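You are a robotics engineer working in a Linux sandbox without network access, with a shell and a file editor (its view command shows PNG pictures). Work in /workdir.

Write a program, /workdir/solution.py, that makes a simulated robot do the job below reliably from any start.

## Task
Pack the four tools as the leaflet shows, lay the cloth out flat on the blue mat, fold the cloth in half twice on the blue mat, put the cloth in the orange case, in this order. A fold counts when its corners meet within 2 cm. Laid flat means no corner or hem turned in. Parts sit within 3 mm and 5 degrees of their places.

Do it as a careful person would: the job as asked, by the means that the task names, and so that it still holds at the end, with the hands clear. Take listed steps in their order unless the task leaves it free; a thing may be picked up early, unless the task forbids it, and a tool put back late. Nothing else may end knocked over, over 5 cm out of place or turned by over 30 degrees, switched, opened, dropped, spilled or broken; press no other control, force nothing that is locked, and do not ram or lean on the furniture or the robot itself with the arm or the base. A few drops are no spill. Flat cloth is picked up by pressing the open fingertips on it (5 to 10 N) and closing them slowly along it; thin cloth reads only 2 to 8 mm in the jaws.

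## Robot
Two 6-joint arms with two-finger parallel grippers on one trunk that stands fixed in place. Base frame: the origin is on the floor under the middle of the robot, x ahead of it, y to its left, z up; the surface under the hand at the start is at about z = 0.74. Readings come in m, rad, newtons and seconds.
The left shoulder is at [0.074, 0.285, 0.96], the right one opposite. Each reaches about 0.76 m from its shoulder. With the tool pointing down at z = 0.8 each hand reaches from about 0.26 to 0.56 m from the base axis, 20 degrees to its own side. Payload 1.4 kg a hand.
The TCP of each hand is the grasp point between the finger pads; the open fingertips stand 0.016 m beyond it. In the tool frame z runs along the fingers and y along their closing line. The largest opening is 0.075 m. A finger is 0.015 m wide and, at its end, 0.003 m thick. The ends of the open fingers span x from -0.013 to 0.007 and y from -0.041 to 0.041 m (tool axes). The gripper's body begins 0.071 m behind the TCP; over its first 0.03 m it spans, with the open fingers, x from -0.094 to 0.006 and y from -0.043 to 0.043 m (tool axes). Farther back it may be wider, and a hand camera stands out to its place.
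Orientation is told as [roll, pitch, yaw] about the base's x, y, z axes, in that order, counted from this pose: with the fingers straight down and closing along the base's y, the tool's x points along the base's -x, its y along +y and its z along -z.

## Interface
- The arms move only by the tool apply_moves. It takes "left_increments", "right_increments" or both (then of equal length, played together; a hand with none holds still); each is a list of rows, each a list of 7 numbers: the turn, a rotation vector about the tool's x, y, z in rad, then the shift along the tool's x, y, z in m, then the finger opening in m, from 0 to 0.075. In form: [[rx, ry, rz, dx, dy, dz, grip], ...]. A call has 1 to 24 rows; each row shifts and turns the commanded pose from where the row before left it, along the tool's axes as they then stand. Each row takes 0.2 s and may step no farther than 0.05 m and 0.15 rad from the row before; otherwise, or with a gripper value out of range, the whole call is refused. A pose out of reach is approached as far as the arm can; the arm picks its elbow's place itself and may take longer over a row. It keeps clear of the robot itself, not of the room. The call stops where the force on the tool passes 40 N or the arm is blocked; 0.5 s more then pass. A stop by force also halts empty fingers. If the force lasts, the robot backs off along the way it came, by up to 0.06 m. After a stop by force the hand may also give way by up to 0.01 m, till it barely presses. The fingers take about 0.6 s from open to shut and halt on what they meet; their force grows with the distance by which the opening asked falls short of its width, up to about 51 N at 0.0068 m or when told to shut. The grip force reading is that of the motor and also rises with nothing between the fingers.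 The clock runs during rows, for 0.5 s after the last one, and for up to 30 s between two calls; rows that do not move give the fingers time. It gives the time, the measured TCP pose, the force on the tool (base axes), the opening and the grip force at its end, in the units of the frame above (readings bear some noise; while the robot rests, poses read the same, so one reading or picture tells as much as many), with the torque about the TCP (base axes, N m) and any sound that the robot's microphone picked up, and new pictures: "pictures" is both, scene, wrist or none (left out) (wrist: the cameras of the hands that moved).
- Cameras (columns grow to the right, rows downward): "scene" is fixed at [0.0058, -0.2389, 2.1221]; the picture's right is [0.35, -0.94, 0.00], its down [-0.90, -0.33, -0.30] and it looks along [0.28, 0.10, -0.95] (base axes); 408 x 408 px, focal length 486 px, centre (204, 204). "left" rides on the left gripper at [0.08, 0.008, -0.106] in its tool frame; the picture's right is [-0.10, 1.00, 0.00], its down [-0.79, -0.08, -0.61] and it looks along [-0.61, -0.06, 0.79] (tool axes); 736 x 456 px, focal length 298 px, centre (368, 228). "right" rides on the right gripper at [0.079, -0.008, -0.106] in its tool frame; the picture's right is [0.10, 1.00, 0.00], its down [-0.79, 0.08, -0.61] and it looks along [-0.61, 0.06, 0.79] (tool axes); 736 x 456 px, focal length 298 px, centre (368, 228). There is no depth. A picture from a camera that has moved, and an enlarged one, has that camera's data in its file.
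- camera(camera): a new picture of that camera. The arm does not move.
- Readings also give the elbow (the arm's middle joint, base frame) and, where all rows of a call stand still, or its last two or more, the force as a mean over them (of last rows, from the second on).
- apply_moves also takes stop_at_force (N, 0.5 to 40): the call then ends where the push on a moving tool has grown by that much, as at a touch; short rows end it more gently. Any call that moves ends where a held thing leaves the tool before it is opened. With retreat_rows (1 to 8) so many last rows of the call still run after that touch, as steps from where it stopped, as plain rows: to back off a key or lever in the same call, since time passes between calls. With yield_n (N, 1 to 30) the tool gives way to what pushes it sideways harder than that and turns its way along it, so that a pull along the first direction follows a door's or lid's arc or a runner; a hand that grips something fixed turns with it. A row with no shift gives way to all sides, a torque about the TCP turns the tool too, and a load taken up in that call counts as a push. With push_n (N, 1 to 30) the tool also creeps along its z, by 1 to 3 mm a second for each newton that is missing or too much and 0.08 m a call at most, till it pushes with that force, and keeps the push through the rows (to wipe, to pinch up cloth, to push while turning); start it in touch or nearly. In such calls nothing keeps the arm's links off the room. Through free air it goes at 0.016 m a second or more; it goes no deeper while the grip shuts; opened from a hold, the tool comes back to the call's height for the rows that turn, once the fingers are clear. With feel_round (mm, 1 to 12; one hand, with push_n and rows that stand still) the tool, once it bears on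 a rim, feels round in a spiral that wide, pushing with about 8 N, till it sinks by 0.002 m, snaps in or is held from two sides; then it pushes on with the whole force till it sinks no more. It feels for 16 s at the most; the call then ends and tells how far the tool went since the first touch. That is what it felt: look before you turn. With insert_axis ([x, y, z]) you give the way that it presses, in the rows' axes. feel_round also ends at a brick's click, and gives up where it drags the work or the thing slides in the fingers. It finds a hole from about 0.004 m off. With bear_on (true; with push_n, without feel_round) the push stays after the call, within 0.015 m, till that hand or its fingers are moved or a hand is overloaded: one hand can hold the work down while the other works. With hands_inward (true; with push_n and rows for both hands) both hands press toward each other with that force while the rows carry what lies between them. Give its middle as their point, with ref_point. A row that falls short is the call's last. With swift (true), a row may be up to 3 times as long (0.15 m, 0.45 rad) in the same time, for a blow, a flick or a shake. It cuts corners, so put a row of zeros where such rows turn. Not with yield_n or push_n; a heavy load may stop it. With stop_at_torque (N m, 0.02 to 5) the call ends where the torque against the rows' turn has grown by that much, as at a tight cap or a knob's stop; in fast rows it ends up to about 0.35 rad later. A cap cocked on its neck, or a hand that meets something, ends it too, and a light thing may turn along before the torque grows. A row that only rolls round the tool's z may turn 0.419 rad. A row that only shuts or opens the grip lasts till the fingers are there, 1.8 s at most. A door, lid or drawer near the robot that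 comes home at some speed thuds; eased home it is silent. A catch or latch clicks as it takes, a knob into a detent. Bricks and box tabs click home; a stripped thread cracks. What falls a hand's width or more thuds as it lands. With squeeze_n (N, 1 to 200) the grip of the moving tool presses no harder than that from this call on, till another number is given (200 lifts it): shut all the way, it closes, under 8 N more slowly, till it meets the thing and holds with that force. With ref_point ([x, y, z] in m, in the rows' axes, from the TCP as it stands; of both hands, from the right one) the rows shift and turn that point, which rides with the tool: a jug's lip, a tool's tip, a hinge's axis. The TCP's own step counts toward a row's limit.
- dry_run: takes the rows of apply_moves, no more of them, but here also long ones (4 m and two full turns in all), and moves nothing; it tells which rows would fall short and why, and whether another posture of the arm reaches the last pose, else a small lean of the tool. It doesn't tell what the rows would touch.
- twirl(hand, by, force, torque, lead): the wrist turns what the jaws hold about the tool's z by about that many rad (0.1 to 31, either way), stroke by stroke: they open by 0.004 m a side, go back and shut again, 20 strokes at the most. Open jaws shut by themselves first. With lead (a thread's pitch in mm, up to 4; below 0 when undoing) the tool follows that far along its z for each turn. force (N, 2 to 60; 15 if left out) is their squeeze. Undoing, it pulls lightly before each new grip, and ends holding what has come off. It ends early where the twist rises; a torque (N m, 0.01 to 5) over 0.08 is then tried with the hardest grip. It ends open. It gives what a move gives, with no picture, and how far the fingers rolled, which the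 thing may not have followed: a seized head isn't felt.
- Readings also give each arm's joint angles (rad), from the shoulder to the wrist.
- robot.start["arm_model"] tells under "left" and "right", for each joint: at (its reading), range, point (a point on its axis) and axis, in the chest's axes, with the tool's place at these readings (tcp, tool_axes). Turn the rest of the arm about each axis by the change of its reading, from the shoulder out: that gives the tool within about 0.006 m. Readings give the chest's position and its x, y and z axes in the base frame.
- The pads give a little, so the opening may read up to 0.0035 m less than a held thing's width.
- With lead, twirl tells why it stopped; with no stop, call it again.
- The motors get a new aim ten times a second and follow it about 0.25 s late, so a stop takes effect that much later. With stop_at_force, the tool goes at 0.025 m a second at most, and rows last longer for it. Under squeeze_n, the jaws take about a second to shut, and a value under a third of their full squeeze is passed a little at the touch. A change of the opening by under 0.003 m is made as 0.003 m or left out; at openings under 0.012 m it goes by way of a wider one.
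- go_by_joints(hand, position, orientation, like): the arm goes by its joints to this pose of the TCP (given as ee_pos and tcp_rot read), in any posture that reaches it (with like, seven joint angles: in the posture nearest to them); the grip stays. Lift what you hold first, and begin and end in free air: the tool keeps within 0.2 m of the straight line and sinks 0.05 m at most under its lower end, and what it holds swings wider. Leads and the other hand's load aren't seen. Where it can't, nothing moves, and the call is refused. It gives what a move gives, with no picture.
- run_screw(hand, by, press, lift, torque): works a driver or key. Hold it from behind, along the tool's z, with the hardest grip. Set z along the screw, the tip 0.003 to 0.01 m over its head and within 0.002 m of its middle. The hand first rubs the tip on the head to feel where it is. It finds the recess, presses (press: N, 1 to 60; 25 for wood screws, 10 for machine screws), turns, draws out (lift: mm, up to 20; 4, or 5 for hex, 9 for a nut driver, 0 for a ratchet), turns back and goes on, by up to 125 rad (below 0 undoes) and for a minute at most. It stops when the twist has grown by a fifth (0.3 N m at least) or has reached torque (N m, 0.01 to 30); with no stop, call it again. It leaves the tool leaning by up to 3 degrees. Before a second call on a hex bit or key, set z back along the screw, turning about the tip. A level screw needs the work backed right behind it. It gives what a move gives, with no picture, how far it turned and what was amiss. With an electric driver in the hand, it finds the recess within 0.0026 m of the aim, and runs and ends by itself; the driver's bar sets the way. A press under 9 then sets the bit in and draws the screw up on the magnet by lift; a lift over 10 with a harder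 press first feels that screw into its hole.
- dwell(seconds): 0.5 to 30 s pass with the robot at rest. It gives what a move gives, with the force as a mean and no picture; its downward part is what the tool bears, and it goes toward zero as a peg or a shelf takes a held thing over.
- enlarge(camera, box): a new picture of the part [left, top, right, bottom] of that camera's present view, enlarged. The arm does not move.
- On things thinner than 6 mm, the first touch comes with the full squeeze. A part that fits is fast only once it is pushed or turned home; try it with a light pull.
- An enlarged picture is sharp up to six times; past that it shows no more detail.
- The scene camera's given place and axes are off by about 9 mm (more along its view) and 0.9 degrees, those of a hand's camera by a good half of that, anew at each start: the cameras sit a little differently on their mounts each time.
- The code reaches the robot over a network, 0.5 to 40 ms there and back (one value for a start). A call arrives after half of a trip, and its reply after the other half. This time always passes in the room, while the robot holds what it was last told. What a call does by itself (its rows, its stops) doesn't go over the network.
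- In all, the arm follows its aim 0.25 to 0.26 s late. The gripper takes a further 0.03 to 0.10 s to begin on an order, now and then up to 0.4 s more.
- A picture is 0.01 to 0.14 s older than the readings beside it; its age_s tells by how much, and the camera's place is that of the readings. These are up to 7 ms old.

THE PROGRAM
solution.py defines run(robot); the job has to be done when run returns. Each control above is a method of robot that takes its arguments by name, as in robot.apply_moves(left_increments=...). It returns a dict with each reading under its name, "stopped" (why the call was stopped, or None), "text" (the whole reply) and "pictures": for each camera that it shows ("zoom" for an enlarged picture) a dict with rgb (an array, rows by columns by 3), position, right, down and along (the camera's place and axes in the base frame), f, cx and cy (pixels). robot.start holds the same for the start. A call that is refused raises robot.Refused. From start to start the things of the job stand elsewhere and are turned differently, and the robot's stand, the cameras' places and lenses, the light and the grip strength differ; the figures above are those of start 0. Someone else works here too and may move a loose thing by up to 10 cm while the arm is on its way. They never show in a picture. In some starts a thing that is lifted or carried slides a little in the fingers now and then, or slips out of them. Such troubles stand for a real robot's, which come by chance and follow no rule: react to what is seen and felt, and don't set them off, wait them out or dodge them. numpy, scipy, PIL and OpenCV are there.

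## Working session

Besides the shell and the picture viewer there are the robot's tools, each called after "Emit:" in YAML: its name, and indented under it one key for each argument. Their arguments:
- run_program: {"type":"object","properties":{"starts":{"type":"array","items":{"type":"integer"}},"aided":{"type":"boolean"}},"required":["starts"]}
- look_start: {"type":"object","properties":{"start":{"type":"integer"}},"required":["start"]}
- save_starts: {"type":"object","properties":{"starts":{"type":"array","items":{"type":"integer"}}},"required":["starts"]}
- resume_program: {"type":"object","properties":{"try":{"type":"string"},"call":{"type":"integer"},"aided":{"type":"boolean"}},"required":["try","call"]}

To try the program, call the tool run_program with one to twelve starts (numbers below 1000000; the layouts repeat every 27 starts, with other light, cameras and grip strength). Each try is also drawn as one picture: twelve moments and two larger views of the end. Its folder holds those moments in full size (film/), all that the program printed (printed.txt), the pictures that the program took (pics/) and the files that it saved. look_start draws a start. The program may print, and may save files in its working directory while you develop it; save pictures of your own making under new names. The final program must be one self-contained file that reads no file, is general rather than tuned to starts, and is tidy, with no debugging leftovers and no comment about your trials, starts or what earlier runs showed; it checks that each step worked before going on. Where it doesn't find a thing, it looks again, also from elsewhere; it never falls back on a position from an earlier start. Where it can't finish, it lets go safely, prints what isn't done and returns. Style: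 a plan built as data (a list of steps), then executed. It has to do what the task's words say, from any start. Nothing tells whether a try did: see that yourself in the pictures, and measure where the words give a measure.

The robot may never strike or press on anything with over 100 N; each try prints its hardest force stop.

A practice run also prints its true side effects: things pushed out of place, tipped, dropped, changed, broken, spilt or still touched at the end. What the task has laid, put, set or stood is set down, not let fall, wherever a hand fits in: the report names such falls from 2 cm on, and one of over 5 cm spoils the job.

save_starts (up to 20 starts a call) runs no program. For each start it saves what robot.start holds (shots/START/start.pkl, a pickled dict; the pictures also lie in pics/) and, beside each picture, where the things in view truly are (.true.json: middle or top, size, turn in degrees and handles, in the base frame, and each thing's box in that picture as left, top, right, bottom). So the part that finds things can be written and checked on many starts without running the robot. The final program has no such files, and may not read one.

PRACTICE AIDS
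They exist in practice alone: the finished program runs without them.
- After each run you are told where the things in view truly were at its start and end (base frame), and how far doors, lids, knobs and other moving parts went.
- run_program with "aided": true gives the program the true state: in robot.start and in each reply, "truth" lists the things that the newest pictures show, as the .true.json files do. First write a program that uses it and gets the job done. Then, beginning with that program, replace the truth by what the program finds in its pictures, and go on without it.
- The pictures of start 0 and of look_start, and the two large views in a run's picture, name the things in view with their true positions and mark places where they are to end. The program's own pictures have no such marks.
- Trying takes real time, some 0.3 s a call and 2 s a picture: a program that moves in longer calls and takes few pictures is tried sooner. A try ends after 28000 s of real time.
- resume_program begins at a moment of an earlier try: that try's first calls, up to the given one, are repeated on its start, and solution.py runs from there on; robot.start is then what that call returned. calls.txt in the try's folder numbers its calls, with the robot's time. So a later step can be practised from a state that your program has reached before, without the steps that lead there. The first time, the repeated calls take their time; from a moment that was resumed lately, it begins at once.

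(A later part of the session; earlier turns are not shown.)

View /workdir/dev/m1.png

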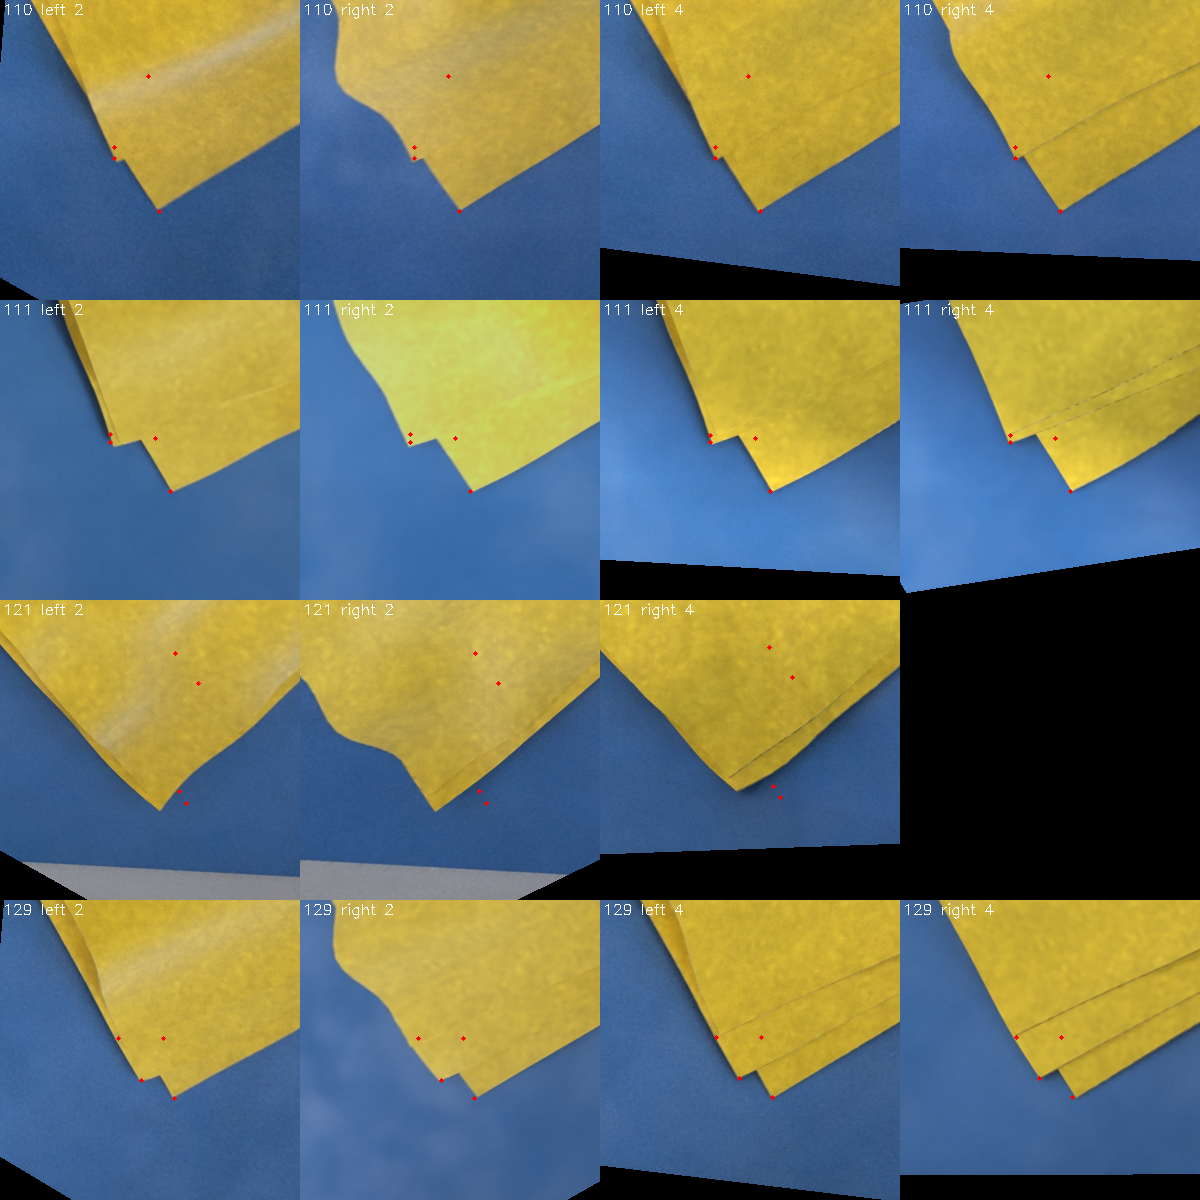

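```bash
cd /workdir/dev; cat src/75_fold.py src/80_plan.py
```

```text
# ------------------------------------------------ folding and stowing the cloth

SLANT, SPINEWARD = along(np.radians([55, -55]))


def check_fold(rig, ahead, breadth):
    """Make sure that the cloth's outline is half a cloth long toward ahead, and of the given breadth."""
    rig.sheet = watch_mat(rig)
    DBG.cloth("once" if breadth > 0.2 else "twice"); DBG.checkpoint(sheet_views=[v.n for v in rig.sheet.views])  #dbg
    lengths, dents, bulges = rig.sheet.sides(ahead)
    errors = lengths - [CLOTH / 2, breadth, CLOTH / 2, breadth]
    if errors.min() < -0.028 or errors.max() > 0.02 or max(dents.max(), bulges.max()) > 0.02:
        raise Trouble("the fold is not neat")


def lay_doubled(rig, site, way):
    """Lay the cloth, which hangs from its middle line, on a site, with that line toward way."""
    depth = CLOTH / 2 - 0.015
    end = site + (depth - CLOTH / 4) * way
    lay_out(rig, depth, end - (depth + 0.075) * way, end, left_of(way), doubled=True)


def fold_once(rig):
    """Lift the cloth by its middle line and lay it down doubled, at a slant that lets both hands get at it again."""
    pinches = []
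    for hand, side in (("right", 0), ("left", 2)):
        spot, inward = rig.sheet.side_middle(AHEAD, side)
        can_turn = abs(wrap(bearing(inward) + bearing(SLANT) - bearing(spot - shoulder(hand)[:2]))) < 2.1
        pinches.append(Pinch(hand, spot + 0.014 * inward, left_of(inward), (2 if can_turn else -2) * inward, play=0.1, leeway=0.0))
    take_cloth(rig, rig.sheet, pinches, [(WIDE, FIRM)], exactly=True)
    DBG.cloth("pinched")  #dbg
    half = (np.abs(left_of(SLANT)) / 2 + SLANT / 4) * CLOTH
    lay_doubled(rig, site_on_mat(rig, [0.42, 0.02 + rig.mat[1] / 3], half, margin=0.009), SLANT)
    topple_ridge(rig, SIDE, SLANT)
    check_fold(rig, SLANT, CLOTH)


def edge_seen(view, spot, inward, level=MAT_Z):
    """Where the cloth begins on the line through a spot, and how much of it is bare up to an upper layer's edge."""
    lanes, steps = np.linspace(-0.016, 0.016, 17), np.arange(-0.035, 0.06, 0.0004)
    pixels = view.pixels(at(spot + lanes[:, None, None] * left_of(inward) + steps[:, None] * inward, level))
    first = ndimage.median_filter((view.sample(is_yellowish(view.rgb), pixels) > 0.5).argmax(1), 5)
    if first.min() == 0:
        raise Trouble("the cloth has been moved")
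    shade = np.log(view.sample(cv2.blur(view.rgb[..., :2].sum(-1), (5, 1)), pixels) + 10)
    line = np.abs(ndimage.convolve1d(shade, np.r_[0.5, [0] * 3, -1, [0] * 3, 0.5])).clip(0, 0.06)
    inside = np.arange(8, 50)
    line = np.take_along_axis(line, np.minimum(first[:, None] + inside, len(steps) - 1), 1)
    ends = [functools.reduce(lambda score, lane: ndimage.maximum_filter1d(score, 5) + lane, line[::way]) for way in (1, -1)]
    DBG.log("line", [round(0.4 * inside[end.argmax()], 1) for end in ends], round(ends[0].max() / len(lanes), 3), round(float(np.median(line)), 3))  #dbg
    bare = 0.0004 * min(inside[end.argmax()] for end in ends) * (ends[0].max() > 0.04 * len(lanes))
    return spot + np.percentile(steps[first], 75) * inward, bare


class Stance:
    """Open fingertips that stand at the cloth's rim and close along it. Their toe is the side that faces outward."""

    def __init__(self, rig, hand, spot, inward):
        self.rig, self.hand, self.arm, self.spot, self.inward = rig, hand, rig.arms[hand], spot, inward

    def toe_offset(self, R):
        """The way from the TCP to the toe, or to the point under it if the heel is lower."""
        toe = -np.sign(R[:2, 0] @ self.inward) * TOE
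        return R @ [toe, 0.0, TIP] - max(2 * toe * R[2, 0], 0) * UP

    @property
    def toe(self):
        return self.arm.pose[0] + self.toe_offset(self.arm.pose[1])

    def pose(self, toe, R):
        return at(toe, MAT_Z) - self.toe_offset(R), R

    def sight(self):
        """How far the toe stands inside the rim, and how far the upper layer ends inside it."""
        toe = self.toe
        rim, bare = edge_seen(self.rig.look(self.hand, closely=True), toe[:2], self.inward, toe[2] - 0.001)
        DBG.log("toe", self.hand, np.round([(toe[:2] - rim) @ self.inward, (toe[:2] - self.spot) @ left_of(self.inward), (rim - self.spot) @ self.inward, bare, toe[2] - MAT_Z], 4) * 1000, np.round(np.degrees(attitude(self.arm.pose[1]))))  #dbg
        return (toe[:2] - rim) @ self.inward, bare

    def take(self, R, newtons, depth, layered=False):
        """From above, set the toe down at a depth inside the rim, or inside the upper layer's edge."""
        target = edge_seen(self.rig.look(self.hand, learn=False), self.spot, self.inward)[0] + depth * self.inward
        for _ in range(6):
            press_down(self.rig, {self.hand: self.pose(target, R)}, newtons)
            inside, bare = self.sight()
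            error = np.array([inside - depth - layered * bare, (self.toe[:2] - self.spot) @ left_of(self.inward)])
            if abs(error[0]) < 0.0018 and abs(error[1]) < 0.003:
                return inside
            target = target - 0.75 * np.clip(error, -0.012, 0.012) @ [self.inward, left_of(self.inward)]
        raise Trouble("the fingers find no footing at the cloth's rim")

    def step_on_lower_layer(self, on_heel, on_toe):
        """Draw the upper layer back with the heel till the toe is over the lower one, and rock onto the toe."""
        inside = self.take(on_heel, 5.0, -0.0055, layered=True)
        target = self.toe[:2]
        for _ in range(6):
            if inside > 0.0008:
                break
            target = target + (0.002 - inside) * self.inward
            self.rig.go(self.hand, *self.arm.pressing(*self.pose(target, on_heel), 5.0, 2.0 * self.inward), step=0.005, rest=1)
            inside = self.sight()[0]
        DBG.cloth("bared")  #dbg
        self.rig.go(self.hand, *self.arm.pressing(*self.pose(self.toe[:2], on_toe), FIRM), rows=5, rest=1)
        if self.sight()[0] < -0.0015:
            raise Trouble("the lower layer could not be bared")


def fold_again(rig):
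    """Lift the doubled cloth by its short middle line and lay it down in four layers.

    A pinch takes only the layer that it stands on and what lies above, so one hand must stand on the lower layer.
    """
    middles = {"right": rig.sheet.side_middle(SLANT, 3), "left": rig.sheet.side_middle(SLANT, 1)}
    edge, crease = (Stance(rig, hand, spot + 0.002 * left_of(SLANT), inward) for hand, (spot, inward) in middles.items())
    poses = plan_pinches(rig, rig.sheet, [
        Pinch(stance.hand, stance.spot + 0.01 * stance.inward, left_of(stance.inward), weight * stance.inward, play=0.1, leeway=0.0, tilt=tilt)
        for stance, weight, tilt in ((edge, 9, 0.5), (crease, 3, 0.22))], WIDEST, force=FIRM)
    if poses is None:
        raise Trouble("the hands have no room at the doubled cloth")
    on_heel, (p, R), aside = aim(attitude(poses["right"][1])[0], -0.1), poses["left"], rot_z(0.4)
    rig.travel({"right": (edge.pose(edge.spot, on_heel)[0] + 0.035 * UP, on_heel, WIDE),
                "left": (shoulder("left") + aside @ (p - shoulder("left")) + 0.05 * UP, aside @ R, WIDEST)}, rest=1)
    edge.step_on_lower_layer(on_heel, poses["right"][1])
    rig.go("left", p + 0.05 * UP, R)
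    for depth in (0.003, 0.005, 0.007):
        rig.go("left", p + 0.03 * UP, R, WIDEST, rest=1)
        crease.take(R, FIRM, depth)
        close_on_cloth(rig, poses, dict.fromkeys(poses, np.zeros(3)), WIDE, FIRM)
        rig.shift(poses, 0.025 * UP, step=0.02, rest=1)
        poses = {"left": (p, R)}
        if rig.arms["left"].holding:
            break
    view = rig.look("right", learn=False)
    beneath = place((*edge.spot, bearing(edge.inward)), box(np.linspace(0.012, 0.022, 5), np.linspace(-0.015, 0.015, 9), (MAT_Z,)))
    left_behind = view.sample(is_yellowish(view.rgb), view.pixels(beneath)).mean()
    DBG.log("beneath", round(left_behind, 2), [arm.opening for arm in rig.arms.values()]); DBG.cloth("pinched"); rig.look("left", learn=False)  #dbg
    if left_behind > 0.85 or not all(arm.holding for arm in rig.arms.values()):
        raise Trouble("the doubled cloth could not be pinched")
    lay_doubled(rig, site_on_mat(rig, [max(rig.mat[0] - 0.06, 0.355), 0.02 + 0.7 * rig.mat[1]], CLOTH / 4 + 0.03), SPINEWARD)
    topple_ridge(rig, SIDE, SPINEWARD)
    check_fold(rig, SPINEWARD, CLOTH / 2)
    smooth_top_layer(rig, rig.sheet)
    check_fold(rig, SPINEWARD, CLOTH / 2)


def smooth_top_layer(rig, sheet, pin=9.0, force=3.5):
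    """Pin the folded cloth by its crease, and stroke the top layer taut toward the corners."""
    corner, far = sheet.square(SPINEWARD)[[0, 3]] + 0.022 * SPINEWARD
    way = unit(corner - far)
    poses = plan_pinches(rig, sheet, [Pinch("right", corner - 0.04 * way, way, play=3.0, leeway=0.0),
                                      Pinch("left", far + 0.022 * way, way, play=3.0, leeway=0.0)], 0.0, force=pin)
    if poses is None:
        raise Trouble("the hands have no room at the folded cloth")
    rig.travel({hand: (p + 0.04 * UP, R, 0.0) for hand, (p, R) in poses.items()})
    press_down(rig, poses, force)
    (p, R), arm = poses["right"], rig.arms["right"]
    rig.go("left", *rig.arms["left"].pressing(at(rig.arms["left"].pose[0], poses["left"][0][2]), poses["left"][1], pin, -way))
    before = {h: a.pose[0] for h, a in rig.arms.items()}  #dbg
    rig.go("right", *arm.pressing(p + at(0.03 * way, 0.0), R, force, 0.9 * force * way), step=0.01, rest=1)
    DBG.log("smoothed", {h: np.round([(before[h] - poses[h][0])[:2] @ way * 1000, (a.pose[0] - before[h])[:2] @ way * 1000]).tolist() for h, a in rig.arms.items()})  #dbg
    rig.shift(["right"], 0.03 * UP, step=0.025)
    rig.shift(SIDE, 0.04 * UP, step=0.025)
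    DBG.cloth("smoothed")  #dbg


def take_spine(rig, sheet, width=0.034, bank=0.9):
    """Bank the right hand, push its lower finger along the mat to the folded cloth's spine, and shut it there."""
    def pose(angles, inside, height=0.0):
        R = aim(*parts(angles))
        lower_tip = turned(R, np.array([0.0, 0.0, TIP]) - np.sign(R[..., 2, 1:2]) * [0.0, width / 2 + 0.0035, 0.0])
        return at(spine + inside * inward, MAT_Z + height) - lower_tip + TOE * np.abs(R[..., 2, :1]) * UP, R

    def cost(angles):
        postures = np.array([arm.joints_for(*pose(angles, *where)) for where in ((-0.015, 0.03), (0.012, 0.0))])
        return (norm((angles - wanted) / [0.5, 0.3, 0.5]) ** 2
                + 6 * rig.lack({"right": postures}, width, gap=0.014, slack=0.05).max(0) ** 2)

    arm, (spine, inward) = rig.arms["right"], sheet.side_middle(SPINEWARD, 1)
    wanted = np.array([bearing(-left_of(inward)), 0.0, bank])
    angles = minimise(cost, [wanted], 0.2)
    DBG.log("scoop", np.round(np.degrees(angles - wanted)), round(cost(angles), 2))  #dbg
    rig.travel({"right": (*pose(angles, -0.015, 0.035), width)}, rest=1)
    sheet.trimmed([rig.look("right", learn=False)], 0.85)
    press_down(rig, {"right": pose(angles, -0.012)}, 2.5)
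    inside = 0.012
    for _ in range(3):
        rig.go("right", *arm.pressing(*pose(angles, inside), 2.5, 2.0 * inward), step=0.007, rest=1)
        short = (pose(angles, 0.004)[0] - arm.pose[0])[:2] @ inward
        DBG.log("slid", round(short, 4))  #dbg
        if short < 0.004:
            break
        inside += min(short, 0.012)
    rig.set_grip("right", 0.0, rest=2)
    rig.carry([{"right": (arm.tip + at(0.008 * inward, 0.025), (angles[0], 0, 0.3))}], step=0.02, rest=1)
    if not arm.holding:
        raise Trouble("the folded cloth could not be pinched")
    return inward


def stow_cloth(rig):
    """Draw the folded cloth by its spine over the rim into the case, so low that it trails flat."""
    rig.park("left")
    find_case(rig)
    middle, inward = rig.poses[CASE.name][0][:2], take_spine(rig, rig.sheet)
    rig.look("right", learn=False); DBG.cloth("taken")  #dbg
    arm, way, drag = rig.arms["right"], -left_of(AHEAD), 0.12
    tail, last_tail = arm.tip[:2] + drag * inward, middle + (CLOTH / 4 - 0.01 - drag) * way
    reach = norm(last_tail - tail)
    curve = interpolate.CubicHermiteSpline([0, 1], [tail, last_tail], [-0.7 * reach * inward, 1.3 * reach * way])
    heading, stops = attitude(arm.pose[1])[0] - bearing(-inward), []
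    for share in np.linspace(0, 1, 16)[1:]:
        forward_way = unit(curve(share, 1))
        spot = curve(share) + drag * forward_way
        height = np.interp((spot - middle) @ way, [-0.19, -0.13, -0.03, 0.03, 0.06], [0.04, 0.07, 0.075, 0.045, 0.012])
        stops.append({"right": (at(spot, MAT_Z + height), heading + bearing(forward_way))})
    carry_cloth(rig, stops, step=0.018)
    rig.shift(["right"], np.zeros(3), grip=0.03, rows=2, rest=1)
    rig.shift(["right"], 0.08 * UP, step=0.018)
    DBG.cloth("stowed")  #dbg


def check_case(rig):
    """Make sure that the cloth lies folded on the case's floor."""
    p, R = pose = rig.poses[CASE.name]
    walls = [carried(box((x - half_x, x + half_x), (y - half_y, y + half_y), (0, top - TABLE_Z)), *pose)
             for (x, y), (half_x, half_y), top in CASE_WALLS]
    spots, views = patch_of_table(p[:2] + [0.02, 0.0], 0.11, 0.09), []
    for _ in range(3):
        views.append(rig.survey("right", spots, (0.22, 0.35), upright=2, away_from=[view.p for view in views]))
    sheet = Sheet([view.behind(walls) for view in views], FLOOR_Z + 0.004)
    DBG.log("incase", np.round(np.abs((at(sheet.rim, 0.0) - p) @ R)[:, :2].max(0), 3)); sheet.sides(-left_of(AHEAD))  #dbg
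    if np.abs((at(sheet.rim, 0.0) - p) @ R)[:, :2].max() > 0.11 or not 0.21 < sheet.area < 0.32:
        raise Trouble("the cloth does not lie folded in the case")


def check_tools(rig):
    """Make sure that all tools are still down in their pockets."""
    spots, views = [chained(rig.poses[CASE.name], tool.pocket)[0] + rise * UP for tool in TOOLS for rise in (0, tool.height)], []
    astray = TOOLS
    while astray and len(views) < 3:
        views.append(rig.survey("right", spots, (0.25, 0.45), lowest=0.92, away_from=[view.p for view in views]))
        astray = [tool for tool in astray if not is_packed(rig, tool, views[-1:])]
    if astray:
        raise Trouble("not in its pocket: " + ", ".join(tool.name for tool in astray))


# ------------------------------------------------------------------ the plan

# If a step fails, the work goes on from so many steps back; it ends once that step has used up its tries.
Step = collections.namedtuple("Step", "name action back tries")
PLAN = [Step("get to know the mat and the arms", calibrate, 0, 3),
        Step("find the leaflet", find_leaflet, 0, 3),
        Step("find the case", find_case, 0, 3),
        Step("find the tools", find_tools, 0, 3),
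        *[Step("pack the " + tool.name, functools.partial(pack_tool, tool=tool), 0, 2) for tool in TOOLS],
        Step("lay the cloth out flat", spread_cloth, 0, 3),
        Step("fold the cloth once", fold_once, 1, 8),
        Step("fold the cloth again", fold_again, 2, 6),
        Step("put the cloth in the case", stow_cloth, 3, 4),
        Step("check the cloth in the case", check_case, 4, 3),
        Step("check the tools in the case", check_tools, 0, 2)]


def let_go(rig):
    """Set down what the hands hold of the cloth; if they cannot get to the mat, open them where they are."""
    try:
        put_cloth_down(rig)
    except Trouble:
        for hand, arm in rig.arms.items():
            rig.set_grip(hand, max(arm.grip, WIDE), rest=1)


def run(robot):
    rig, index, failures = Rig(robot), 0, collections.Counter()
    rig, index = DBG.begin(rig, robot)  #dbg
    while index < len(PLAN):
        step = PLAN[index]
        try:
            step.action(rig)
            index += 1
        except Exception as trouble:
            DBG.log("TROUBLE", repr(trouble), where(trouble)); DBG.cloth("failed")  #dbg
            print("Could not %s: %s." % (step.name, trouble))
            let_go(rig)
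            failures[step.name] += 1
            if failures[step.name] == step.tries:
                print("Not done: %s." % "; ".join(step.name for step in PLAN[index:]))
                return
            index -= step.back
    print("All done.")
```

```bash
cd /workdir/dev; cat src/70_cloth.py
```

```text
# ------------------------------------------------------- handling the cloth

HEM = 0.008
WIDE, WIDEST, FIRM = 0.044, 0.072, 18.0
PINCH_TRIES = ((0.042, FIRM), (WIDE, FIRM), (0.052, FIRM))
# Shares of the way and of the height by which a hanging cloth is laid; on so round an arc its lower edge trails.
LAYING_ARC = ((0.0, 1.03), (0.18, 0.93), (0.37, 0.8), (0.6, 0.57), (0.81, 0.26), (0.93, 0.05), (1.0, 0.0))
DOUBLED_ARC = ((0.0, 1.0), (0.25, 0.9), (0.5, 0.72), (0.72, 0.45), (0.88, 0.14), (1.0, 0.0))
# Places (x, y to the hand's side, z) and headings from which the hands watch a mat whose middle is at x = 0.41.
WATCHES = ((0.285, 0.115, 1.0, 0.0), (0.50, 0.14, 0.92, -1.5))


class Pinch:
    """A place to take the cloth, closing along a line give or take play.

    From a side, the outer finger stands just inside spot and does all the closing; else spot is their middle.
    The fingers may stand up to leeway from there so as to be wholly on the cloth.
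    """

    def __init__(self, hand, spot, closing, wide_side=(0, 0), from_side=False, play=0.5, leeway=0.012, tilt=0.0):
        self.hand, self.spot, self.closing, self.wide_side = hand, spot, closing, np.asarray(wide_side)
        self.from_side, self.play, self.leeway, self.tilt = from_side, play, leeway, tilt

    def middle(self, width):
        return self.spot + self.from_side * self.closing * (width / 2 + HEM)

    def pose(self, middle, heading, tilt):
        R = aim(heading, tilt)
        return at(np.broadcast_to(middle, R.shape[:-2] + (2,)), MAT_Z + TOE * np.abs(np.sin(tilt))) - TIP * R[..., 2], R

    def draw(self, R, width):
        """The hand's shift while it closes, which leaves the inner finger and the cloth under it at rest."""
        return self.from_side * np.sign(R[..., :2, 1] @ self.closing)[..., None] * R[..., 1] * width / 2

    def awkwardness(self, heading, tilt):
        turn = wrap(heading - bearing(left_of(self.closing)), np.pi)
        return (0.4 * (turn / self.play) ** 2 + (tilt - self.tilt) ** 2
                + 0.5 * (norm(self.wide_side) - along(heading) @ self.wide_side))


def plan_pinches(rig, sheet, pinches, width=PINCH_TRIES[0][0], stroke=(0.0, 0.0), force=10.0):
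    """Poses by hand for one pinch or for two at once; None if there is no room for them."""
    middles = [pinch.middle(width) for pinch in pinches]

    def poses(angles):
        return {pinch.hand: pinch.pose(middles[k], *parts(angles[..., k, :])) for k, pinch in enumerate(pinches)}

    def lack(angles):
        postures, commands = {}, {}
        for pinch, (p, R) in zip(pinches, poses(angles).values()):
            arm = rig.arms[pinch.hand]
            q = arm.joints_for(np.array([p + 0.035 * UP, p, p + pinch.draw(R, width) + at(stroke, 0.0)]), R)
            postures[pinch.hand], commands[pinch.hand] = q, np.concatenate([q[:1], arm.strained(q[1:], -force * UP)])
        return rig.lack(postures, width, gap=0.014, slack=0.05, commands=commands).max(0)

    def cost(angles):
        return 6 * lack(angles) ** 2 + sum(pinch.awkwardness(*parts(angles[..., k, :])) for k, pinch in enumerate(pinches))

    choices = [[(bearing(pinch.closing) + side * np.pi / 2, tilt) for side in (-1, 1) for tilt in (-0.45, -0.2, 0, 0.2, 0.45)]
               for pinch in pinches]
    best = minimise(cost, list(itertools.product(*choices)), [[pinch.play, 0.2] for pinch in pinches], count=60)
    middles = [middle + sheet.footing(pose, width, pinch.leeway)
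               for middle, pinch, pose in zip(middles, pinches, poses(best).values())]
    if lack(best) > 0.6:
        best = minimise(cost, [best], 0.08, rounds=3, count=60)
    DBG.log("plan", np.round(np.degrees(best)).tolist(), round(lack(best), 2), round(cost(best), 2))  #dbg
    return poses(best) if lack(best) < 0.8 and cost(best) < 7 else None


def press_down(rig, poses, newtons, exactly=False):
    """From just above, set the fingertips down at poses and press; exactly, by trial touches that show how far they miss."""
    def pressing(force):
        return {hand: (*rig.arms[hand].pressing(p - misses[hand], R, force), None) for hand, (p, R) in poses.items()}

    def descent():
        return [{hand: (p - misses[hand] + height * UP, R, None) for hand, (p, R) in poses.items()}
                for height in (0.014, 0.004)] + [pressing(3.0)]

    misses, stops = dict.fromkeys(poses, np.zeros(3)), None
    for _ in range(2 * exactly):
        rig.trace(descent(), step=0.02, rest=1)
        errors = {hand: at(rig.arms[hand].pose[0] - p, 0.0) for hand, (p, R) in poses.items()}
        DBG.log("touch", {h: np.round(e[:2] * 1000, 1).tolist() for h, e in errors.items()})  #dbg
        if max(map(norm, errors.values())) < 0.0023:
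            stops = []
            break
        misses = {hand: misses[hand] + 0.9 * np.clip(errors[hand], -0.012, 0.012) for hand in poses}
    rig.trace((descent() if stops is None else stops) + [pressing(newtons)], step=0.02, rest=1)
    DBG.log("pressed", newtons, {h: np.round((rig.arms[h].pose[0] - poses[h][0]) * 1000).tolist() for h in poses})  #dbg


def close_on_cloth(rig, poses, draws, width, force):
    """Shut the pressing fingers; if the robot stops, press again before going on."""
    def pressing(shares, grip):
        return {hand: (*rig.arms[hand].pressing(p + shares[hand] * draws[hand], R, force, 100 * draws[hand]), grip)
                for hand, (p, R) in poses.items()}

    poses = {hand: (at(rig.arms[hand].pose[0], p[2]), R) for hand, (p, R) in poses.items()}
    for _ in range(3):
        rows = 1 + int(max(rig.arms[hand].grip for hand in poses) / 0.0065) * any(draw.any() for draw in draws.values())
        if rig.trace([pressing(dict.fromkeys(poses, 1.0), 0.0)], rows=rows, rest=2):
            break
        rig.trace([pressing({hand: 1 - rig.arms[hand].grip / width for hand in poses}, None)], rows=2)
    DBG.log("shut", {h: (rig.arms[h].opening, np.round((rig.arms[h].pose[0] - poses[h][0] - draws[h]) * 1000).tolist()) for h in poses})  #dbg


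def take_cloth(rig, sheet, pinches, tries=PINCH_TRIES, exactly=False):
    """Pinch the cloth and lift it a little."""
    for width, force in tries:
        poses = plan_pinches(rig, sheet, pinches, width, force=force)
        if poses is None:
            break
        rig.travel({hand: (p + 0.035 * UP, R, width) for hand, (p, R) in poses.items()}, rest=1)
        sheet = sheet.trimmed([rig.look(hand, learn=False) for hand in poses], 0.94 if exactly else 0.5)
        for pinch in pinches:
            p, R = poses[pinch.hand]
            poses[pinch.hand] = p + at(sheet.footing((p, R), width, pinch.leeway), 0.0), R
        press_down(rig, poses, force, exactly)
        close_on_cloth(rig, poses, {pinch.hand: pinch.draw(poses[pinch.hand][1], width) for pinch in pinches}, width, force)
        rig.shift(poses, 0.025 * UP, step=0.02, rest=1)
        DBG.log("PINCH", width, {h: (rig.arms[h].opening, np.round(np.degrees(attitude(R)[:2])).tolist(), np.round(p[:2], 3).tolist()) for h, (p, R) in poses.items()})  #dbg
        pinches = [pinch for pinch in pinches if not rig.arms[pinch.hand].holding]
        if not pinches:
            return
    raise Trouble("the cloth could not be pinched")


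def carry_cloth(rig, stops, **options):
    """Take the cloth through stops of {hand: (fingertips, heading)}."""
    rig.carry([{hand: (tip, (heading, 0, 0)) for hand, (tip, heading) in stop.items()} for stop in stops], **options)
    if not all(rig.arms[hand].holding for hand in stops[0]):
        raise Trouble("the cloth slipped out of the fingers")


def run_up(rig, end, way, depth):
    """Where the hands begin to draw out a hanging cloth along the base's x axis."""
    return np.array([np.clip(end[0] - way[0] * (depth + 0.06), 0.235, rig.mat[0] + 0.21), end[1]])


def lay_out(rig, depth, start, end, across, doubled=False):
    """Let the cloth hang to a depth between the hands, and draw it out while their middle goes from start to end.

    The left hand ends to the across side. A doubled cloth is lifted clear before it is moved; any other is pulled taut.
    """
    def hands_line():
        return (rig.arms["left"].tip - rig.arms["right"].tip)[:2]

    def stop(point, span, share=1.0):
        half = at(along(bearing(line) + share * turn) * span / 2, 0.0)
        return {hand: (point + SIDE[hand] * half, headings[hand] + share * turn) for hand in SIDE}

    middle, line = (rig.arms["left"].tip + rig.arms["right"].tip) / 2, hands_line()
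    turn = wrap(bearing(across) - bearing(line))
    headings = {hand: attitude(arm.pose[1])[0] for hand, arm in rig.arms.items()}
    span, top, floor, stops = norm(line), MAT_Z + depth + 0.045, 0.024, []
    if doubled:
        span, middle[2], floor = span + 0.004, top - 0.015, 0.011
        stops = [stop(middle, span, 0.0)]
    for u in np.linspace(0.15, 1, 6):
        point = at(middle[:2] + (start - middle[:2]) * u ** 2, middle[2] + (top - middle[2]) * np.sin(u * np.pi / 2))
        stops.append(stop(point, span, min(1.0, 1.3 * u)))
    carry_cloth(rig, stops, rest=2)
    for _ in range(0 if doubled else 4):
        span = norm(hands_line()) + 0.055
        carry_cloth(rig, [stop(at(start, top), span)], step=0.012, rest=1)
        DBG.log("stretch", round(span, 3), round(norm(hands_line()), 3))  #dbg
        if span - norm(hands_line()) > 0.024 or span > 1.4 * CLOTH:
            span = norm(hands_line()) + 0.016
            break
    DBG.cloth("hung")  #dbg
    carry_cloth(rig, [stop(at(start + share * (end - start), MAT_Z + floor + height * (depth + 0.007 - floor)), span)
                      for share, height in (DOUBLED_ARC if doubled else LAYING_ARC)], step=0.028)
    DBG.cloth("laid")  #dbg
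    return norm(hands_line())


def topple_ridge(rig, hands, outward, **options):
    """Open so that the inner finger stays and then brushes the pinched ridge over."""
    rig.shift(hands, at(0.02 * outward, 0.003), grip=0.04, rows=4, rest=1, **options)
    rig.shift(hands, at(0.025 * outward, 0.006), at(0.03 * outward, 0.06), step=0.018, **options)
    DBG.cloth("released")  #dbg


def press_hem_flat(rig, sheet, outward, width=0.046, force=6.0):
    """Set the pinched corners down, press them, and open while drawing them outward."""
    stroke = (width / 2 + 0.012) * outward
    starts = {hand: arm.tip[:2] - 0.012 * outward for hand, arm in rig.arms.items()}
    poses = plan_pinches(rig, sheet, [Pinch(hand, start + stroke, outward, -8 * rig.arms[hand].pose[1][:2, 0], play=0.6, leeway=0.0)
                                      for hand, start in starts.items()], width)
    if poses is None:
        return topple_ridge(rig, SIDE, outward)
    rig.trace([{hand: (*rig.arms[hand].pressing(p - at(stroke, 0.0), R, force), 0.0) for hand, (p, R) in poses.items()}],
              step=0.012, rest=1)
    rig.trace([{hand: (*rig.arms[hand].pressing(p, R, force, 2.0 * outward), width) for hand, (p, R) in poses.items()}],
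              rows=8, rest=2)
    rig.shift(SIDE, 0.06 * UP, step=0.025)
    DBG.cloth("released")  #dbg


def unpinch(rig, width=0.044):
    """Set pinched ridges down and spread them again."""
    poses = {hand: arm.pressing(arm.pose[0] + (MAT_Z + 0.004 - arm.tip[2]) * UP, arm.pose[1], 5.0)
             for hand, arm in rig.arms.items() if arm.holding}
    if poses:
        rig.trace([{hand: (*pose, None) for hand, pose in poses.items()}], step=0.015)
        rig.trace([{hand: (*pose, width) for hand, pose in poses.items()}], rows=5, rest=1)
        rig.shift(poses, 0.05 * UP)


def lift_hands(rig, hands):
    for hand in hands:
        if rig.arms[hand].tip[2] < MAT_Z + 0.05:
            rig.shift([hand], (MAT_Z + 0.085 - rig.arms[hand].tip[2]) * UP)


def put_cloth_down(rig):
    """Lower whatever the hands still hold of the cloth onto the mat, and let go."""
    rig.recover()
    holding = {hand: arm for hand, arm in rig.arms.items() if arm.holding}
    lift_hands(rig, [hand for hand in SIDE if hand not in holding])
    if any(arm.tip[2] > MAT_Z + 0.05 for arm in holding.values()):
        for hand in SIDE.keys() - holding:
            rig.park(hand)
        middle = np.mean([arm.tip[:2] for arm in holding.values()], 0)
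        shift = site_on_mat(rig, np.maximum(middle, [0.36, -1.0]), 0.1) - middle
        rig.carry([{hand: (arm.tip + share * at(shift, MAT_Z + 0.02 - arm.tip[2]), (attitude(arm.pose[1])[0], 0, 0))
                    for hand, arm in holding.items()} for share in (0.25, 0.5, 0.75, 1.0)])
    unpinch(rig)


def patch_of_table(middle, half_x, half_y):
    spots = at(middle, MAT_Z) + box(np.linspace(-half_x, half_x, 5), np.linspace(-half_y, half_y, 5), (0,))
    return spots[spots[:, 0] > 0.19]


def complete_sheet(rig, views, hands):
    """The cloth's outline, with more views of whatever part of it is hidden."""
    sheet = Sheet(views)
    for _ in range(2):
        if len(sheet.hidden) < 12:
            break
        spots = at(sheet.hidden[::len(sheet.hidden) // 12], MAT_Z)
        hand = min(hands, key=lambda h: norm(spots.mean(0) - shoulder(h)))
        sheet = Sheet(sheet.views + [rig.survey(hand, spots, (0.25, 0.45), upright=2)])
    return sheet


def watch_mat(rig):
    """The cloth's outline as both hands see it from above the mat's near side and from above its far corners."""
    views = []
    for x, aside, z, heading in sorted(WATCHES, key=lambda watch: abs(watch[0] - rig.arms["left"].tip[0])):
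        x += (rig.mat[0] - 0.41) * 3 * (x - 0.285)
        wishes = {hand: ([x, 0.8 * rig.mat[1] + side * aside, z], (side * heading, 0, 0)) for hand, side in SIDE.items()}
        poses, _ = rig.posed(wishes, {hand: (None, aim(*angles)) for hand, (_, angles) in wishes.items()}, OPEN, gap=0.03)
        rig.travel({hand: (*pose, None) for hand, pose in poses.items()}, rest=1)
        views += [rig.look(hand) for hand in SIDE]
    try:
        return complete_sheet(rig, views, SIDE)
    except Trouble:
        return find_cloth(rig)


def watch_patch(rig, hand, patch):
    """The cloth's outline on a patch of the table, from two sides."""
    view = rig.survey(hand, patch, (0.25, 0.45), upright=2)
    return Sheet([view, rig.survey(hand, patch, (0.25, 0.45), upright=2, away_from=[view.p])])


def find_cloth(rig):
    """Look for the cloth beside the mat, on it and in the case."""
    for shift in ([0.0, 0.33], [0.0, 0.05], [-0.05, -0.28], [0.1, 0.45], [-0.05, 0.55]):
        hand = "left" if shift[1] > 0 else "right"
        rig.park(OTHER[hand])
        view = rig.survey(hand, patch_of_table(rig.mat[:2] + shift, 0.15, 0.17), (0.3, 0.5), upright=2)
        try:
            rough = Sheet([view])
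        except Trouble:
            continue
        spots = at(rough.rim[::len(rough.rim) // 20], MAT_Z)
        return complete_sheet(rig, [view, rig.survey(hand, spots, (0.3, 0.5), upright=2, away_from=[view.p])], [hand])
    raise Trouble("the cloth is nowhere to be seen")


# -------------------------------------------------------- spreading the cloth

def site_on_mat(rig, wanted, half, margin=0.022):
    """The place nearest to a wanted one at which a thing of some half size lies on the mat."""
    play = np.maximum(MAT_HALF - half - margin, 0)
    return np.clip(wanted, rig.mat[:2] - play, rig.mat[:2] + play)


def cloth_site(rig):
    return site_on_mat(rig, [0.40, max(0.0, 0.02 + rig.mat[1] / 2)], CLOTH / 2)


def hem_pinch(hand, corner, other_end, inward, doubled):
    """A pinch at one end of an edge whose ridge runs along that edge; farther in, it takes a doubled cloth's top layer."""
    deep = 0.022 * (doubled and corner.angle > 1.15)
    way = unit(other_end - corner.point)
    spot = corner.point + (0.014 + deep) * way + deep * inward
    return Pinch(hand, spot, inward, 0.3 * way, from_side=True, leeway=0.024)


def lay_by_hem(rig, sheet, way):
    """Lay the cloth, held at both ends of an edge, a little beyond its site. Gives the side that trailed."""
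    hem, site = 0.048, cloth_site(rig)
    site[0] = np.clip(site[0] + 0.04 * way[0], 0.36, 0.44)
    end = site + way * (CLOTH / 2 - hem - 0.012)
    lay_out(rig, CLOTH - hem, run_up(rig, end, way, CLOTH - hem), end, left_of(AHEAD))
    press_hem_flat(rig, sheet, way)
    return -way


def fetch_cloth(rig, sheet):
    """Lift the cloth straight up from in or beside the case, and draw it out on the mat."""
    rig.park("left")
    spots = sheet.spots(sheet.mask)[::20]
    room = np.min([block.distance(at(spots, MAT_Z + 0.01)) for block in rig.blocks[CASE.name]], 0)
    spot = spots[np.minimum(room - 0.03, sheet.depth(spots) - 0.01).argmax()]
    take_cloth(rig, sheet, [Pinch("right", spot, left_of(AHEAD), 0.5 * AHEAD, play=1.5)])
    x, y = 0.36, rig.mat[1]
    carry_cloth(rig, [{"right": (tip, 0.3)} for tip in (at(spot, 0.9), at(spot, 1.0), (0.34, spot[1], 1.14), (x, y - 0.1, 1.14),
                                                       (x, y - 0.03, 0.98), (x, y + 0.08, 0.8))])
    put_cloth_down(rig)


def open_crumple(rig, sheet, tried):
    """Find an edge of a crumpled cloth and lay it out by that edge. Gives the side that trailed.

    Drawn out by a tip, the cloth ends in a corner; spread between tip and corner, a third corner trails.
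    """
    rig.park("right")
    tips = sorted(sheet.corners(), key=lambda c: min(c.flaw, 0.9 + 0.5 * c.angle) - 8 * norm(c.point - sheet.middle)
                  + sum(norm(c.point - spot) < 0.03 for spot in tried))
    pinches = (Pinch("left", tip.point + 0.02 * tip.inward, left_of(tip.inward), -0.3 * tip.inward, play=1.0) for tip in tips)
    pinch = next((pinch for pinch in pinches if plan_pinches(rig, sheet, [pinch])), None)
    if pinch is None:
        raise Trouble("no tip of the cloth is in reach")
    tried.append(pinch.spot)
    take_cloth(rig, sheet, [pinch], ((0.040, 10.0),) + PINCH_TRIES[1:])
    left, y = rig.arms["left"], max(rig.mat[1] - 0.17, -0.13)
    heading = attitude(left.pose[1])[0]
    carry_cloth(rig, [{"left": stop} for stop in (
        (at(left.tip, 0.86), heading), ((0.18 + left.tip[0] / 2, left.tip[1], 1.02), heading / 2),
        ((0.36, (left.tip[1] + y) / 2, 1.13), 0.0), ((0.33, y + 0.04, 1.16), -0.3), ((0.32, y, 1.15), -0.4))], rest=2)
    carry_cloth(rig, [{"left": stop} for stop in (
        ((0.34, y + 0.07, 1.09), -0.2), ((0.38, y + 0.19, 0.99), 0.3), ((0.42, y + 0.3, 0.87), 0.8), ((0.45, y + 0.39, 0.77), 1.2))])
    DBG.cloth("drawn")  #dbg

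    sheet = watch_patch(rig, "right", patch_of_table([0.35, y + 0.1], 0.09, 0.11))
    tail = Corner(sheet, int(norm(sheet.rim - left.tip[:2]).argmax()))
    side = int(tail.lengths[1] > tail.lengths[0])
    edge = tail.stretches[side]
    spot = edge[min(len(edge) - 8, 25)] if len(edge) > 20 else tail.point
    inward = unit(unit(left.tip[:2] - spot) + (1 - 2 * side) * left_of(unit(edge[-1] - edge[0])))
    take_cloth(rig, sheet, [Pinch("right", spot + 0.02 * inward, left_of(inward), play=1.2, leeway=0.016)])
    y = max(rig.mat[1] + 0.03, 0.02)
    end = np.array([0.30, y])
    span = lay_out(rig, 0.22, run_up(rig, end, -AHEAD, 0.22), end, left_of(AHEAD))
    topple_ridge(rig, ["right"], -AHEAD)

    sheet = watch_patch(rig, "right", patch_of_table([0.46, y], 0.09, 0.13))
    corners = [c for c in sheet.corners() if norm(c.point - left.tip[:2]) > 0.15] or sheet.corners()
    apex = max(corners, key=lambda c: c.point[0] - 0.015 * min(c.flaw, 2) + 0.2 * min(norm(c.point - left.tip[:2]), CLOTH))
    DBG.log("apex", round(span, 3), np.round(apex.point, 3), round(apex.flaw, 1))  #dbg
    inward = left_of(unit(left.tip[:2] - apex.point))
    take_cloth(rig, sheet, [hem_pinch("right", apex, left.tip[:2], inward, span > 1.12 * CLOTH)])
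    return lay_by_hem(rig, sheet, AHEAD)


def likely_edges(sheet, trailing):
    """Pairs of corners, with the cloth on their left, likeliest to be the ends of an edge first; not the one just held."""
    hindmost = (sheet.rim @ trailing).max()
    edges = []
    for first, second in itertools.permutations(sheet.corners(), 2):
        ends = np.array([first.point, second.point])
        length, inward = norm(ends[1] - ends[0]), left_of(unit(ends[1] - ends[0]))
        beyond = ((ends[0] - sheet.rim) @ inward).max()
        doubt = (2 * abs(length - CLOTH) + 1.2 * beyond + 0.02 * (min(first.flaw, 2.5) + min(second.flaw, 2.5))
                 + 0.1 * (hindmost - ends @ trailing).sum() + 0.015 * abs(inward[1]) * (sheet.area > 0.8))
        if length > 0.19 and doubt < 0.3 and inward @ trailing < 0.7:
            edges.append((doubt, first, second))
    return [edge[1:] for edge in sorted(edges, key=lambda edge: edge[0])]


def lay_by_edge(rig, sheet, trailing, doubled):
    """Lift the cloth by both ends of an edge and lay it on its site. Gives the side that trailed, or None."""
    for ends in likely_edges(sheet, trailing)[:4]:
        inward = left_of(unit(ends[1].point - ends[0].point))
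        shares = [(("right", "left"), AHEAD), (("left", "right"), -AHEAD)][::1 if inward[0] < 0 else -1]
        for hands, way in shares[:1 if abs(inward[0]) > 0.6 else 2]:
            pinches = [hem_pinch(hands[k], ends[k], ends[1 - k].point, inward, doubled) for k in (0, 1)]
            if plan_pinches(rig, sheet, pinches, force=FIRM):
                DBG.log("edge", np.round([c.point for c in ends], 3).tolist(), doubled, way[0])  #dbg
                take_cloth(rig, sheet, pinches)
                return lay_by_hem(rig, sheet, way)
    return None


def slide_cloth(rig, sheet, stroke, width=0.07, force=4.5):
    """Press on the edge that faces a way and draw the cloth along, which unrolls what is turned under behind.

    Tells whether the hands had room for it.
    """
    way = unit(stroke)
    right, left = sheet.quad(way)[1:3]
    shares = ({hand: 0.5 + 0.35 * side * np.sign(way[0]) for hand, side in SIDE.items()} if abs(way[0]) > 0.7
              else {"left" if way[1] > 0 else "right": 0.5})
    poses = plan_pinches(rig, sheet, [Pinch(hand, right + share * (left - right) - 0.016 * way, unit(left - right), play=0.4, leeway=0.03)
                                      for hand, share in shares.items()], width, stroke + 0.02 * way, force)
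    DBG.log("slide", np.round(stroke, 3), poses is not None)  #dbg
    if poses is None:
        return False
    rig.travel({hand: (p + 0.035 * UP, R, width) for hand, (p, R) in poses.items()})
    press_down(rig, poses, force)
    rig.trace([{hand: (*rig.arms[hand].pressing(p + at(stroke, 0.0), R, force, 0.9 * force * way), None)
                for hand, (p, R) in poses.items()}], step=0.012, rest=1)
    DBG.log("stroke", round(norm(stroke), 3), [round((rig.arms[h].pose[0] - p)[:2] @ way, 3) for h, (p, R) in poses.items()])  #dbg
    rig.shift(poses, 0.04 * UP, step=0.025)
    DBG.cloth("stroked")  #dbg
    return True


def iron_corner(rig, sheet, corner, width=0.07, force=6.0):
    """Pin the cloth with one finger while the other strokes outward over a corner."""
    inward = unit(sheet.middle - corner)
    for hand in sorted(SIDE, key=lambda hand: norm(corner - shoulder(hand)[:2])):
        pinch = Pinch(hand, corner - 0.034 * inward, inward, from_side=True, leeway=0.0)
        poses = plan_pinches(rig, sheet, [pinch], width, force=force)
        DBG.log("iron", np.round(corner, 3), hand, poses is not None)  #dbg
        if poses is not None:
            p, R = poses[hand]
            start = p + 0.85 * pinch.draw(R, width)
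            rig.travel({hand: (start + 0.035 * UP, R, 0.15 * width)})
            press_down(rig, {hand: (start, R)}, force)
            rig.go(hand, *rig.arms[hand].pressing(p, R, force, -2.0 * inward), width, rows=8, rest=2)
            rig.shift([hand], 0.06 * UP, step=0.025)
            DBG.cloth("ironed")  #dbg
            return


def room_on_mat(rig, sheet, way):
    """How far the cloth can slide along one of the base's axes before it leaves the mat or comes under the trunk."""
    border = place((0, 0, -rig.mat[2]), sheet.rim - rig.mat[:2]) @ way
    room = np.abs(way) @ MAT_HALF - 0.003 - border.max()
    return min(room, sheet.rim[:, 0].min() - 0.195) if way[0] < 0 else room


def unevenness(sheet):
    """How far the outline is from a whole square; up to one, the cloth lies flat."""
    lengths, dents, bulges = sheet.sides()
    return max((1 - sheet.area) / 0.035, (CLOTH - lengths.min()) / 0.014, dents.max() / 0.009, bulges.max() / 0.013,
               -sheet.depth(sheet.square()).min() / 0.0105)


def shortfalls(sheet):
    """How much the cloth's outline is too short and too narrow."""
    square = sheet.square()
    return CLOTH - norm(np.roll(square, -1, 0) - square).reshape(2, 2).mean(0)


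def lies_square(sheet):
    """Whether the cloth lies open and along the mat's sides, but for a hem or a corner."""
    lengths, frame = sheet.sides()[0], sheet.frame()
    return (sheet.area > 0.8 and lengths.min() > CLOTH - 0.075 and lengths.max() < CLOTH + 0.03
            and abs(bearing(frame[1] - frame[0])) < 0.3)


def centring_stroke(rig, sheet):
    """The slide that brings a flat cloth onto its site, or None if it lies well there."""
    offset = cloth_site(rig) - sheet.middle
    for way in (AHEAD, -AHEAD, left_of(AHEAD), -left_of(AHEAD)):
        if room_on_mat(rig, sheet, -way) < 0 or offset @ way > 0.045:
            return np.clip(offset @ way + 0.005, 0.025, 0.06) * way
    return None


def smoothing_stroke(rig, sheet, way):
    """The slide that unrolls most: on along a way, or away from a side's hem or from the bluntest corner."""
    square, (_, dents, bulges), (short, narrow) = sheet.square(), sheet.sides(), shortfalls(sheet)
    if narrow > max(short, 0.012):
        way = left_of(AHEAD) * (1 if dents[0] + bulges[0] > dents[2] + bulges[2] else -1)
    elif short < 0.008:
        way = AHEAD * np.sign(sheet.middle - square[sheet.depth(square).argmin()])
    way = way if room_on_mat(rig, sheet, way) > 0.018 else -way
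    DBG.log("smooth", round(short, 3), round(narrow, 3), way)  #dbg
    return min(room_on_mat(rig, sheet, way) + 0.004, 0.055) * way


class Spreading:
    """What has been done to the cloth since it was last a crumple."""

    def __init__(self, rig):
        self.rig, self.tips, self.areas = rig, [], []
        self.trailing = self.way = -AHEAD
        self.just_laid, self.touches = False, []

    def slide(self, sheet, stroke):
        self.just_laid, self.way = False, unit(stroke) if stroke[0] else self.way
        self.touches.append("slide")
        return slide_cloth(self.rig, sheet, stroke)

    def smooth(self, sheet):
        """Slide the cloth and iron its corners by turns: the blunt ones, and those of a hem that has not unrolled."""
        square, hemmed = sheet.square(), shortfalls(sheet)[0] > 0.012
        curled = square[(sheet.depth(square) < -0.009) | hemmed & ((square - sheet.middle) @ self.trailing < 0)]
        if len(curled) == 0 or "slide" not in self.touches[-1:] or unevenness(sheet) > 4:
            return self.slide(sheet, smoothing_stroke(self.rig, sheet, self.way))
        self.touches.append("iron")
        for corner in curled:
            iron_corner(self.rig, sheet, corner)
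        return True

    def lay(self, sheet):
        """Lay the cloth by an edge; where that has led nowhere, start afresh from a tip."""
        areas, hint = self.areas + [sheet.area], self.trailing * self.just_laid
        self.areas, self.just_laid, self.touches, trailing = areas, False, [], None
        if sheet.middle[1] < self.rig.mat[1] - 0.13:
            return fetch_cloth(self.rig, sheet)
        stuck = len(areas) > 3 and sheet.area < min(0.6, max(areas[:-3]) + 0.05)
        if (np.abs(sheet.middle - self.rig.mat[:2]) < MAT_HALF).all() and not stuck:
            trailing = lay_by_edge(self.rig, sheet, hint, len(areas) > 1 and sheet.area < min(0.62, areas[-2] + 0.04))
        if trailing is None:
            self.areas, trailing = [], open_crumple(self.rig, sheet, self.tips)
        self.trailing, self.way, self.just_laid = trailing, trailing, True


def spread_cloth(rig):
    """Lay the cloth out and smooth it, again and again if need be, till its outline is a whole square on the mat."""
    spreading, look = Spreading(rig), find_cloth if rig.sheet is None else watch_mat
    for turn in range(30):
        try:
            rig.sheet = sheet = look(rig)
            look, touches = watch_mat, len(spreading.touches)
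            DBG.checkpoint(sheet_views=[v.n for v in sheet.views], spreading={k: v for k, v in vars(spreading).items() if k != "rig"})  #dbg
            if lies_square(sheet) and unevenness(sheet) < 1 + 0.3 * (touches > 3) + max(turn - 14, 0) / 25:
                stroke = centring_stroke(rig, sheet)
                if stroke is None:
                    DBG.log("FLAT"); DBG.cloth("flat")  #dbg
                    return
                helped = touches < 9 and spreading.slide(sheet, stroke)
            else:
                helped = lies_square(sheet) and touches < (6 if unevenness(sheet) < 3 else 3) and spreading.smooth(sheet)
            if not helped:
                spreading.lay(sheet)
        except Trouble as trouble:
            DBG.log("TROUBLE", trouble, where(trouble))  #dbg
            put_cloth_down(rig)
    raise Trouble("the cloth does not lie flat")
```

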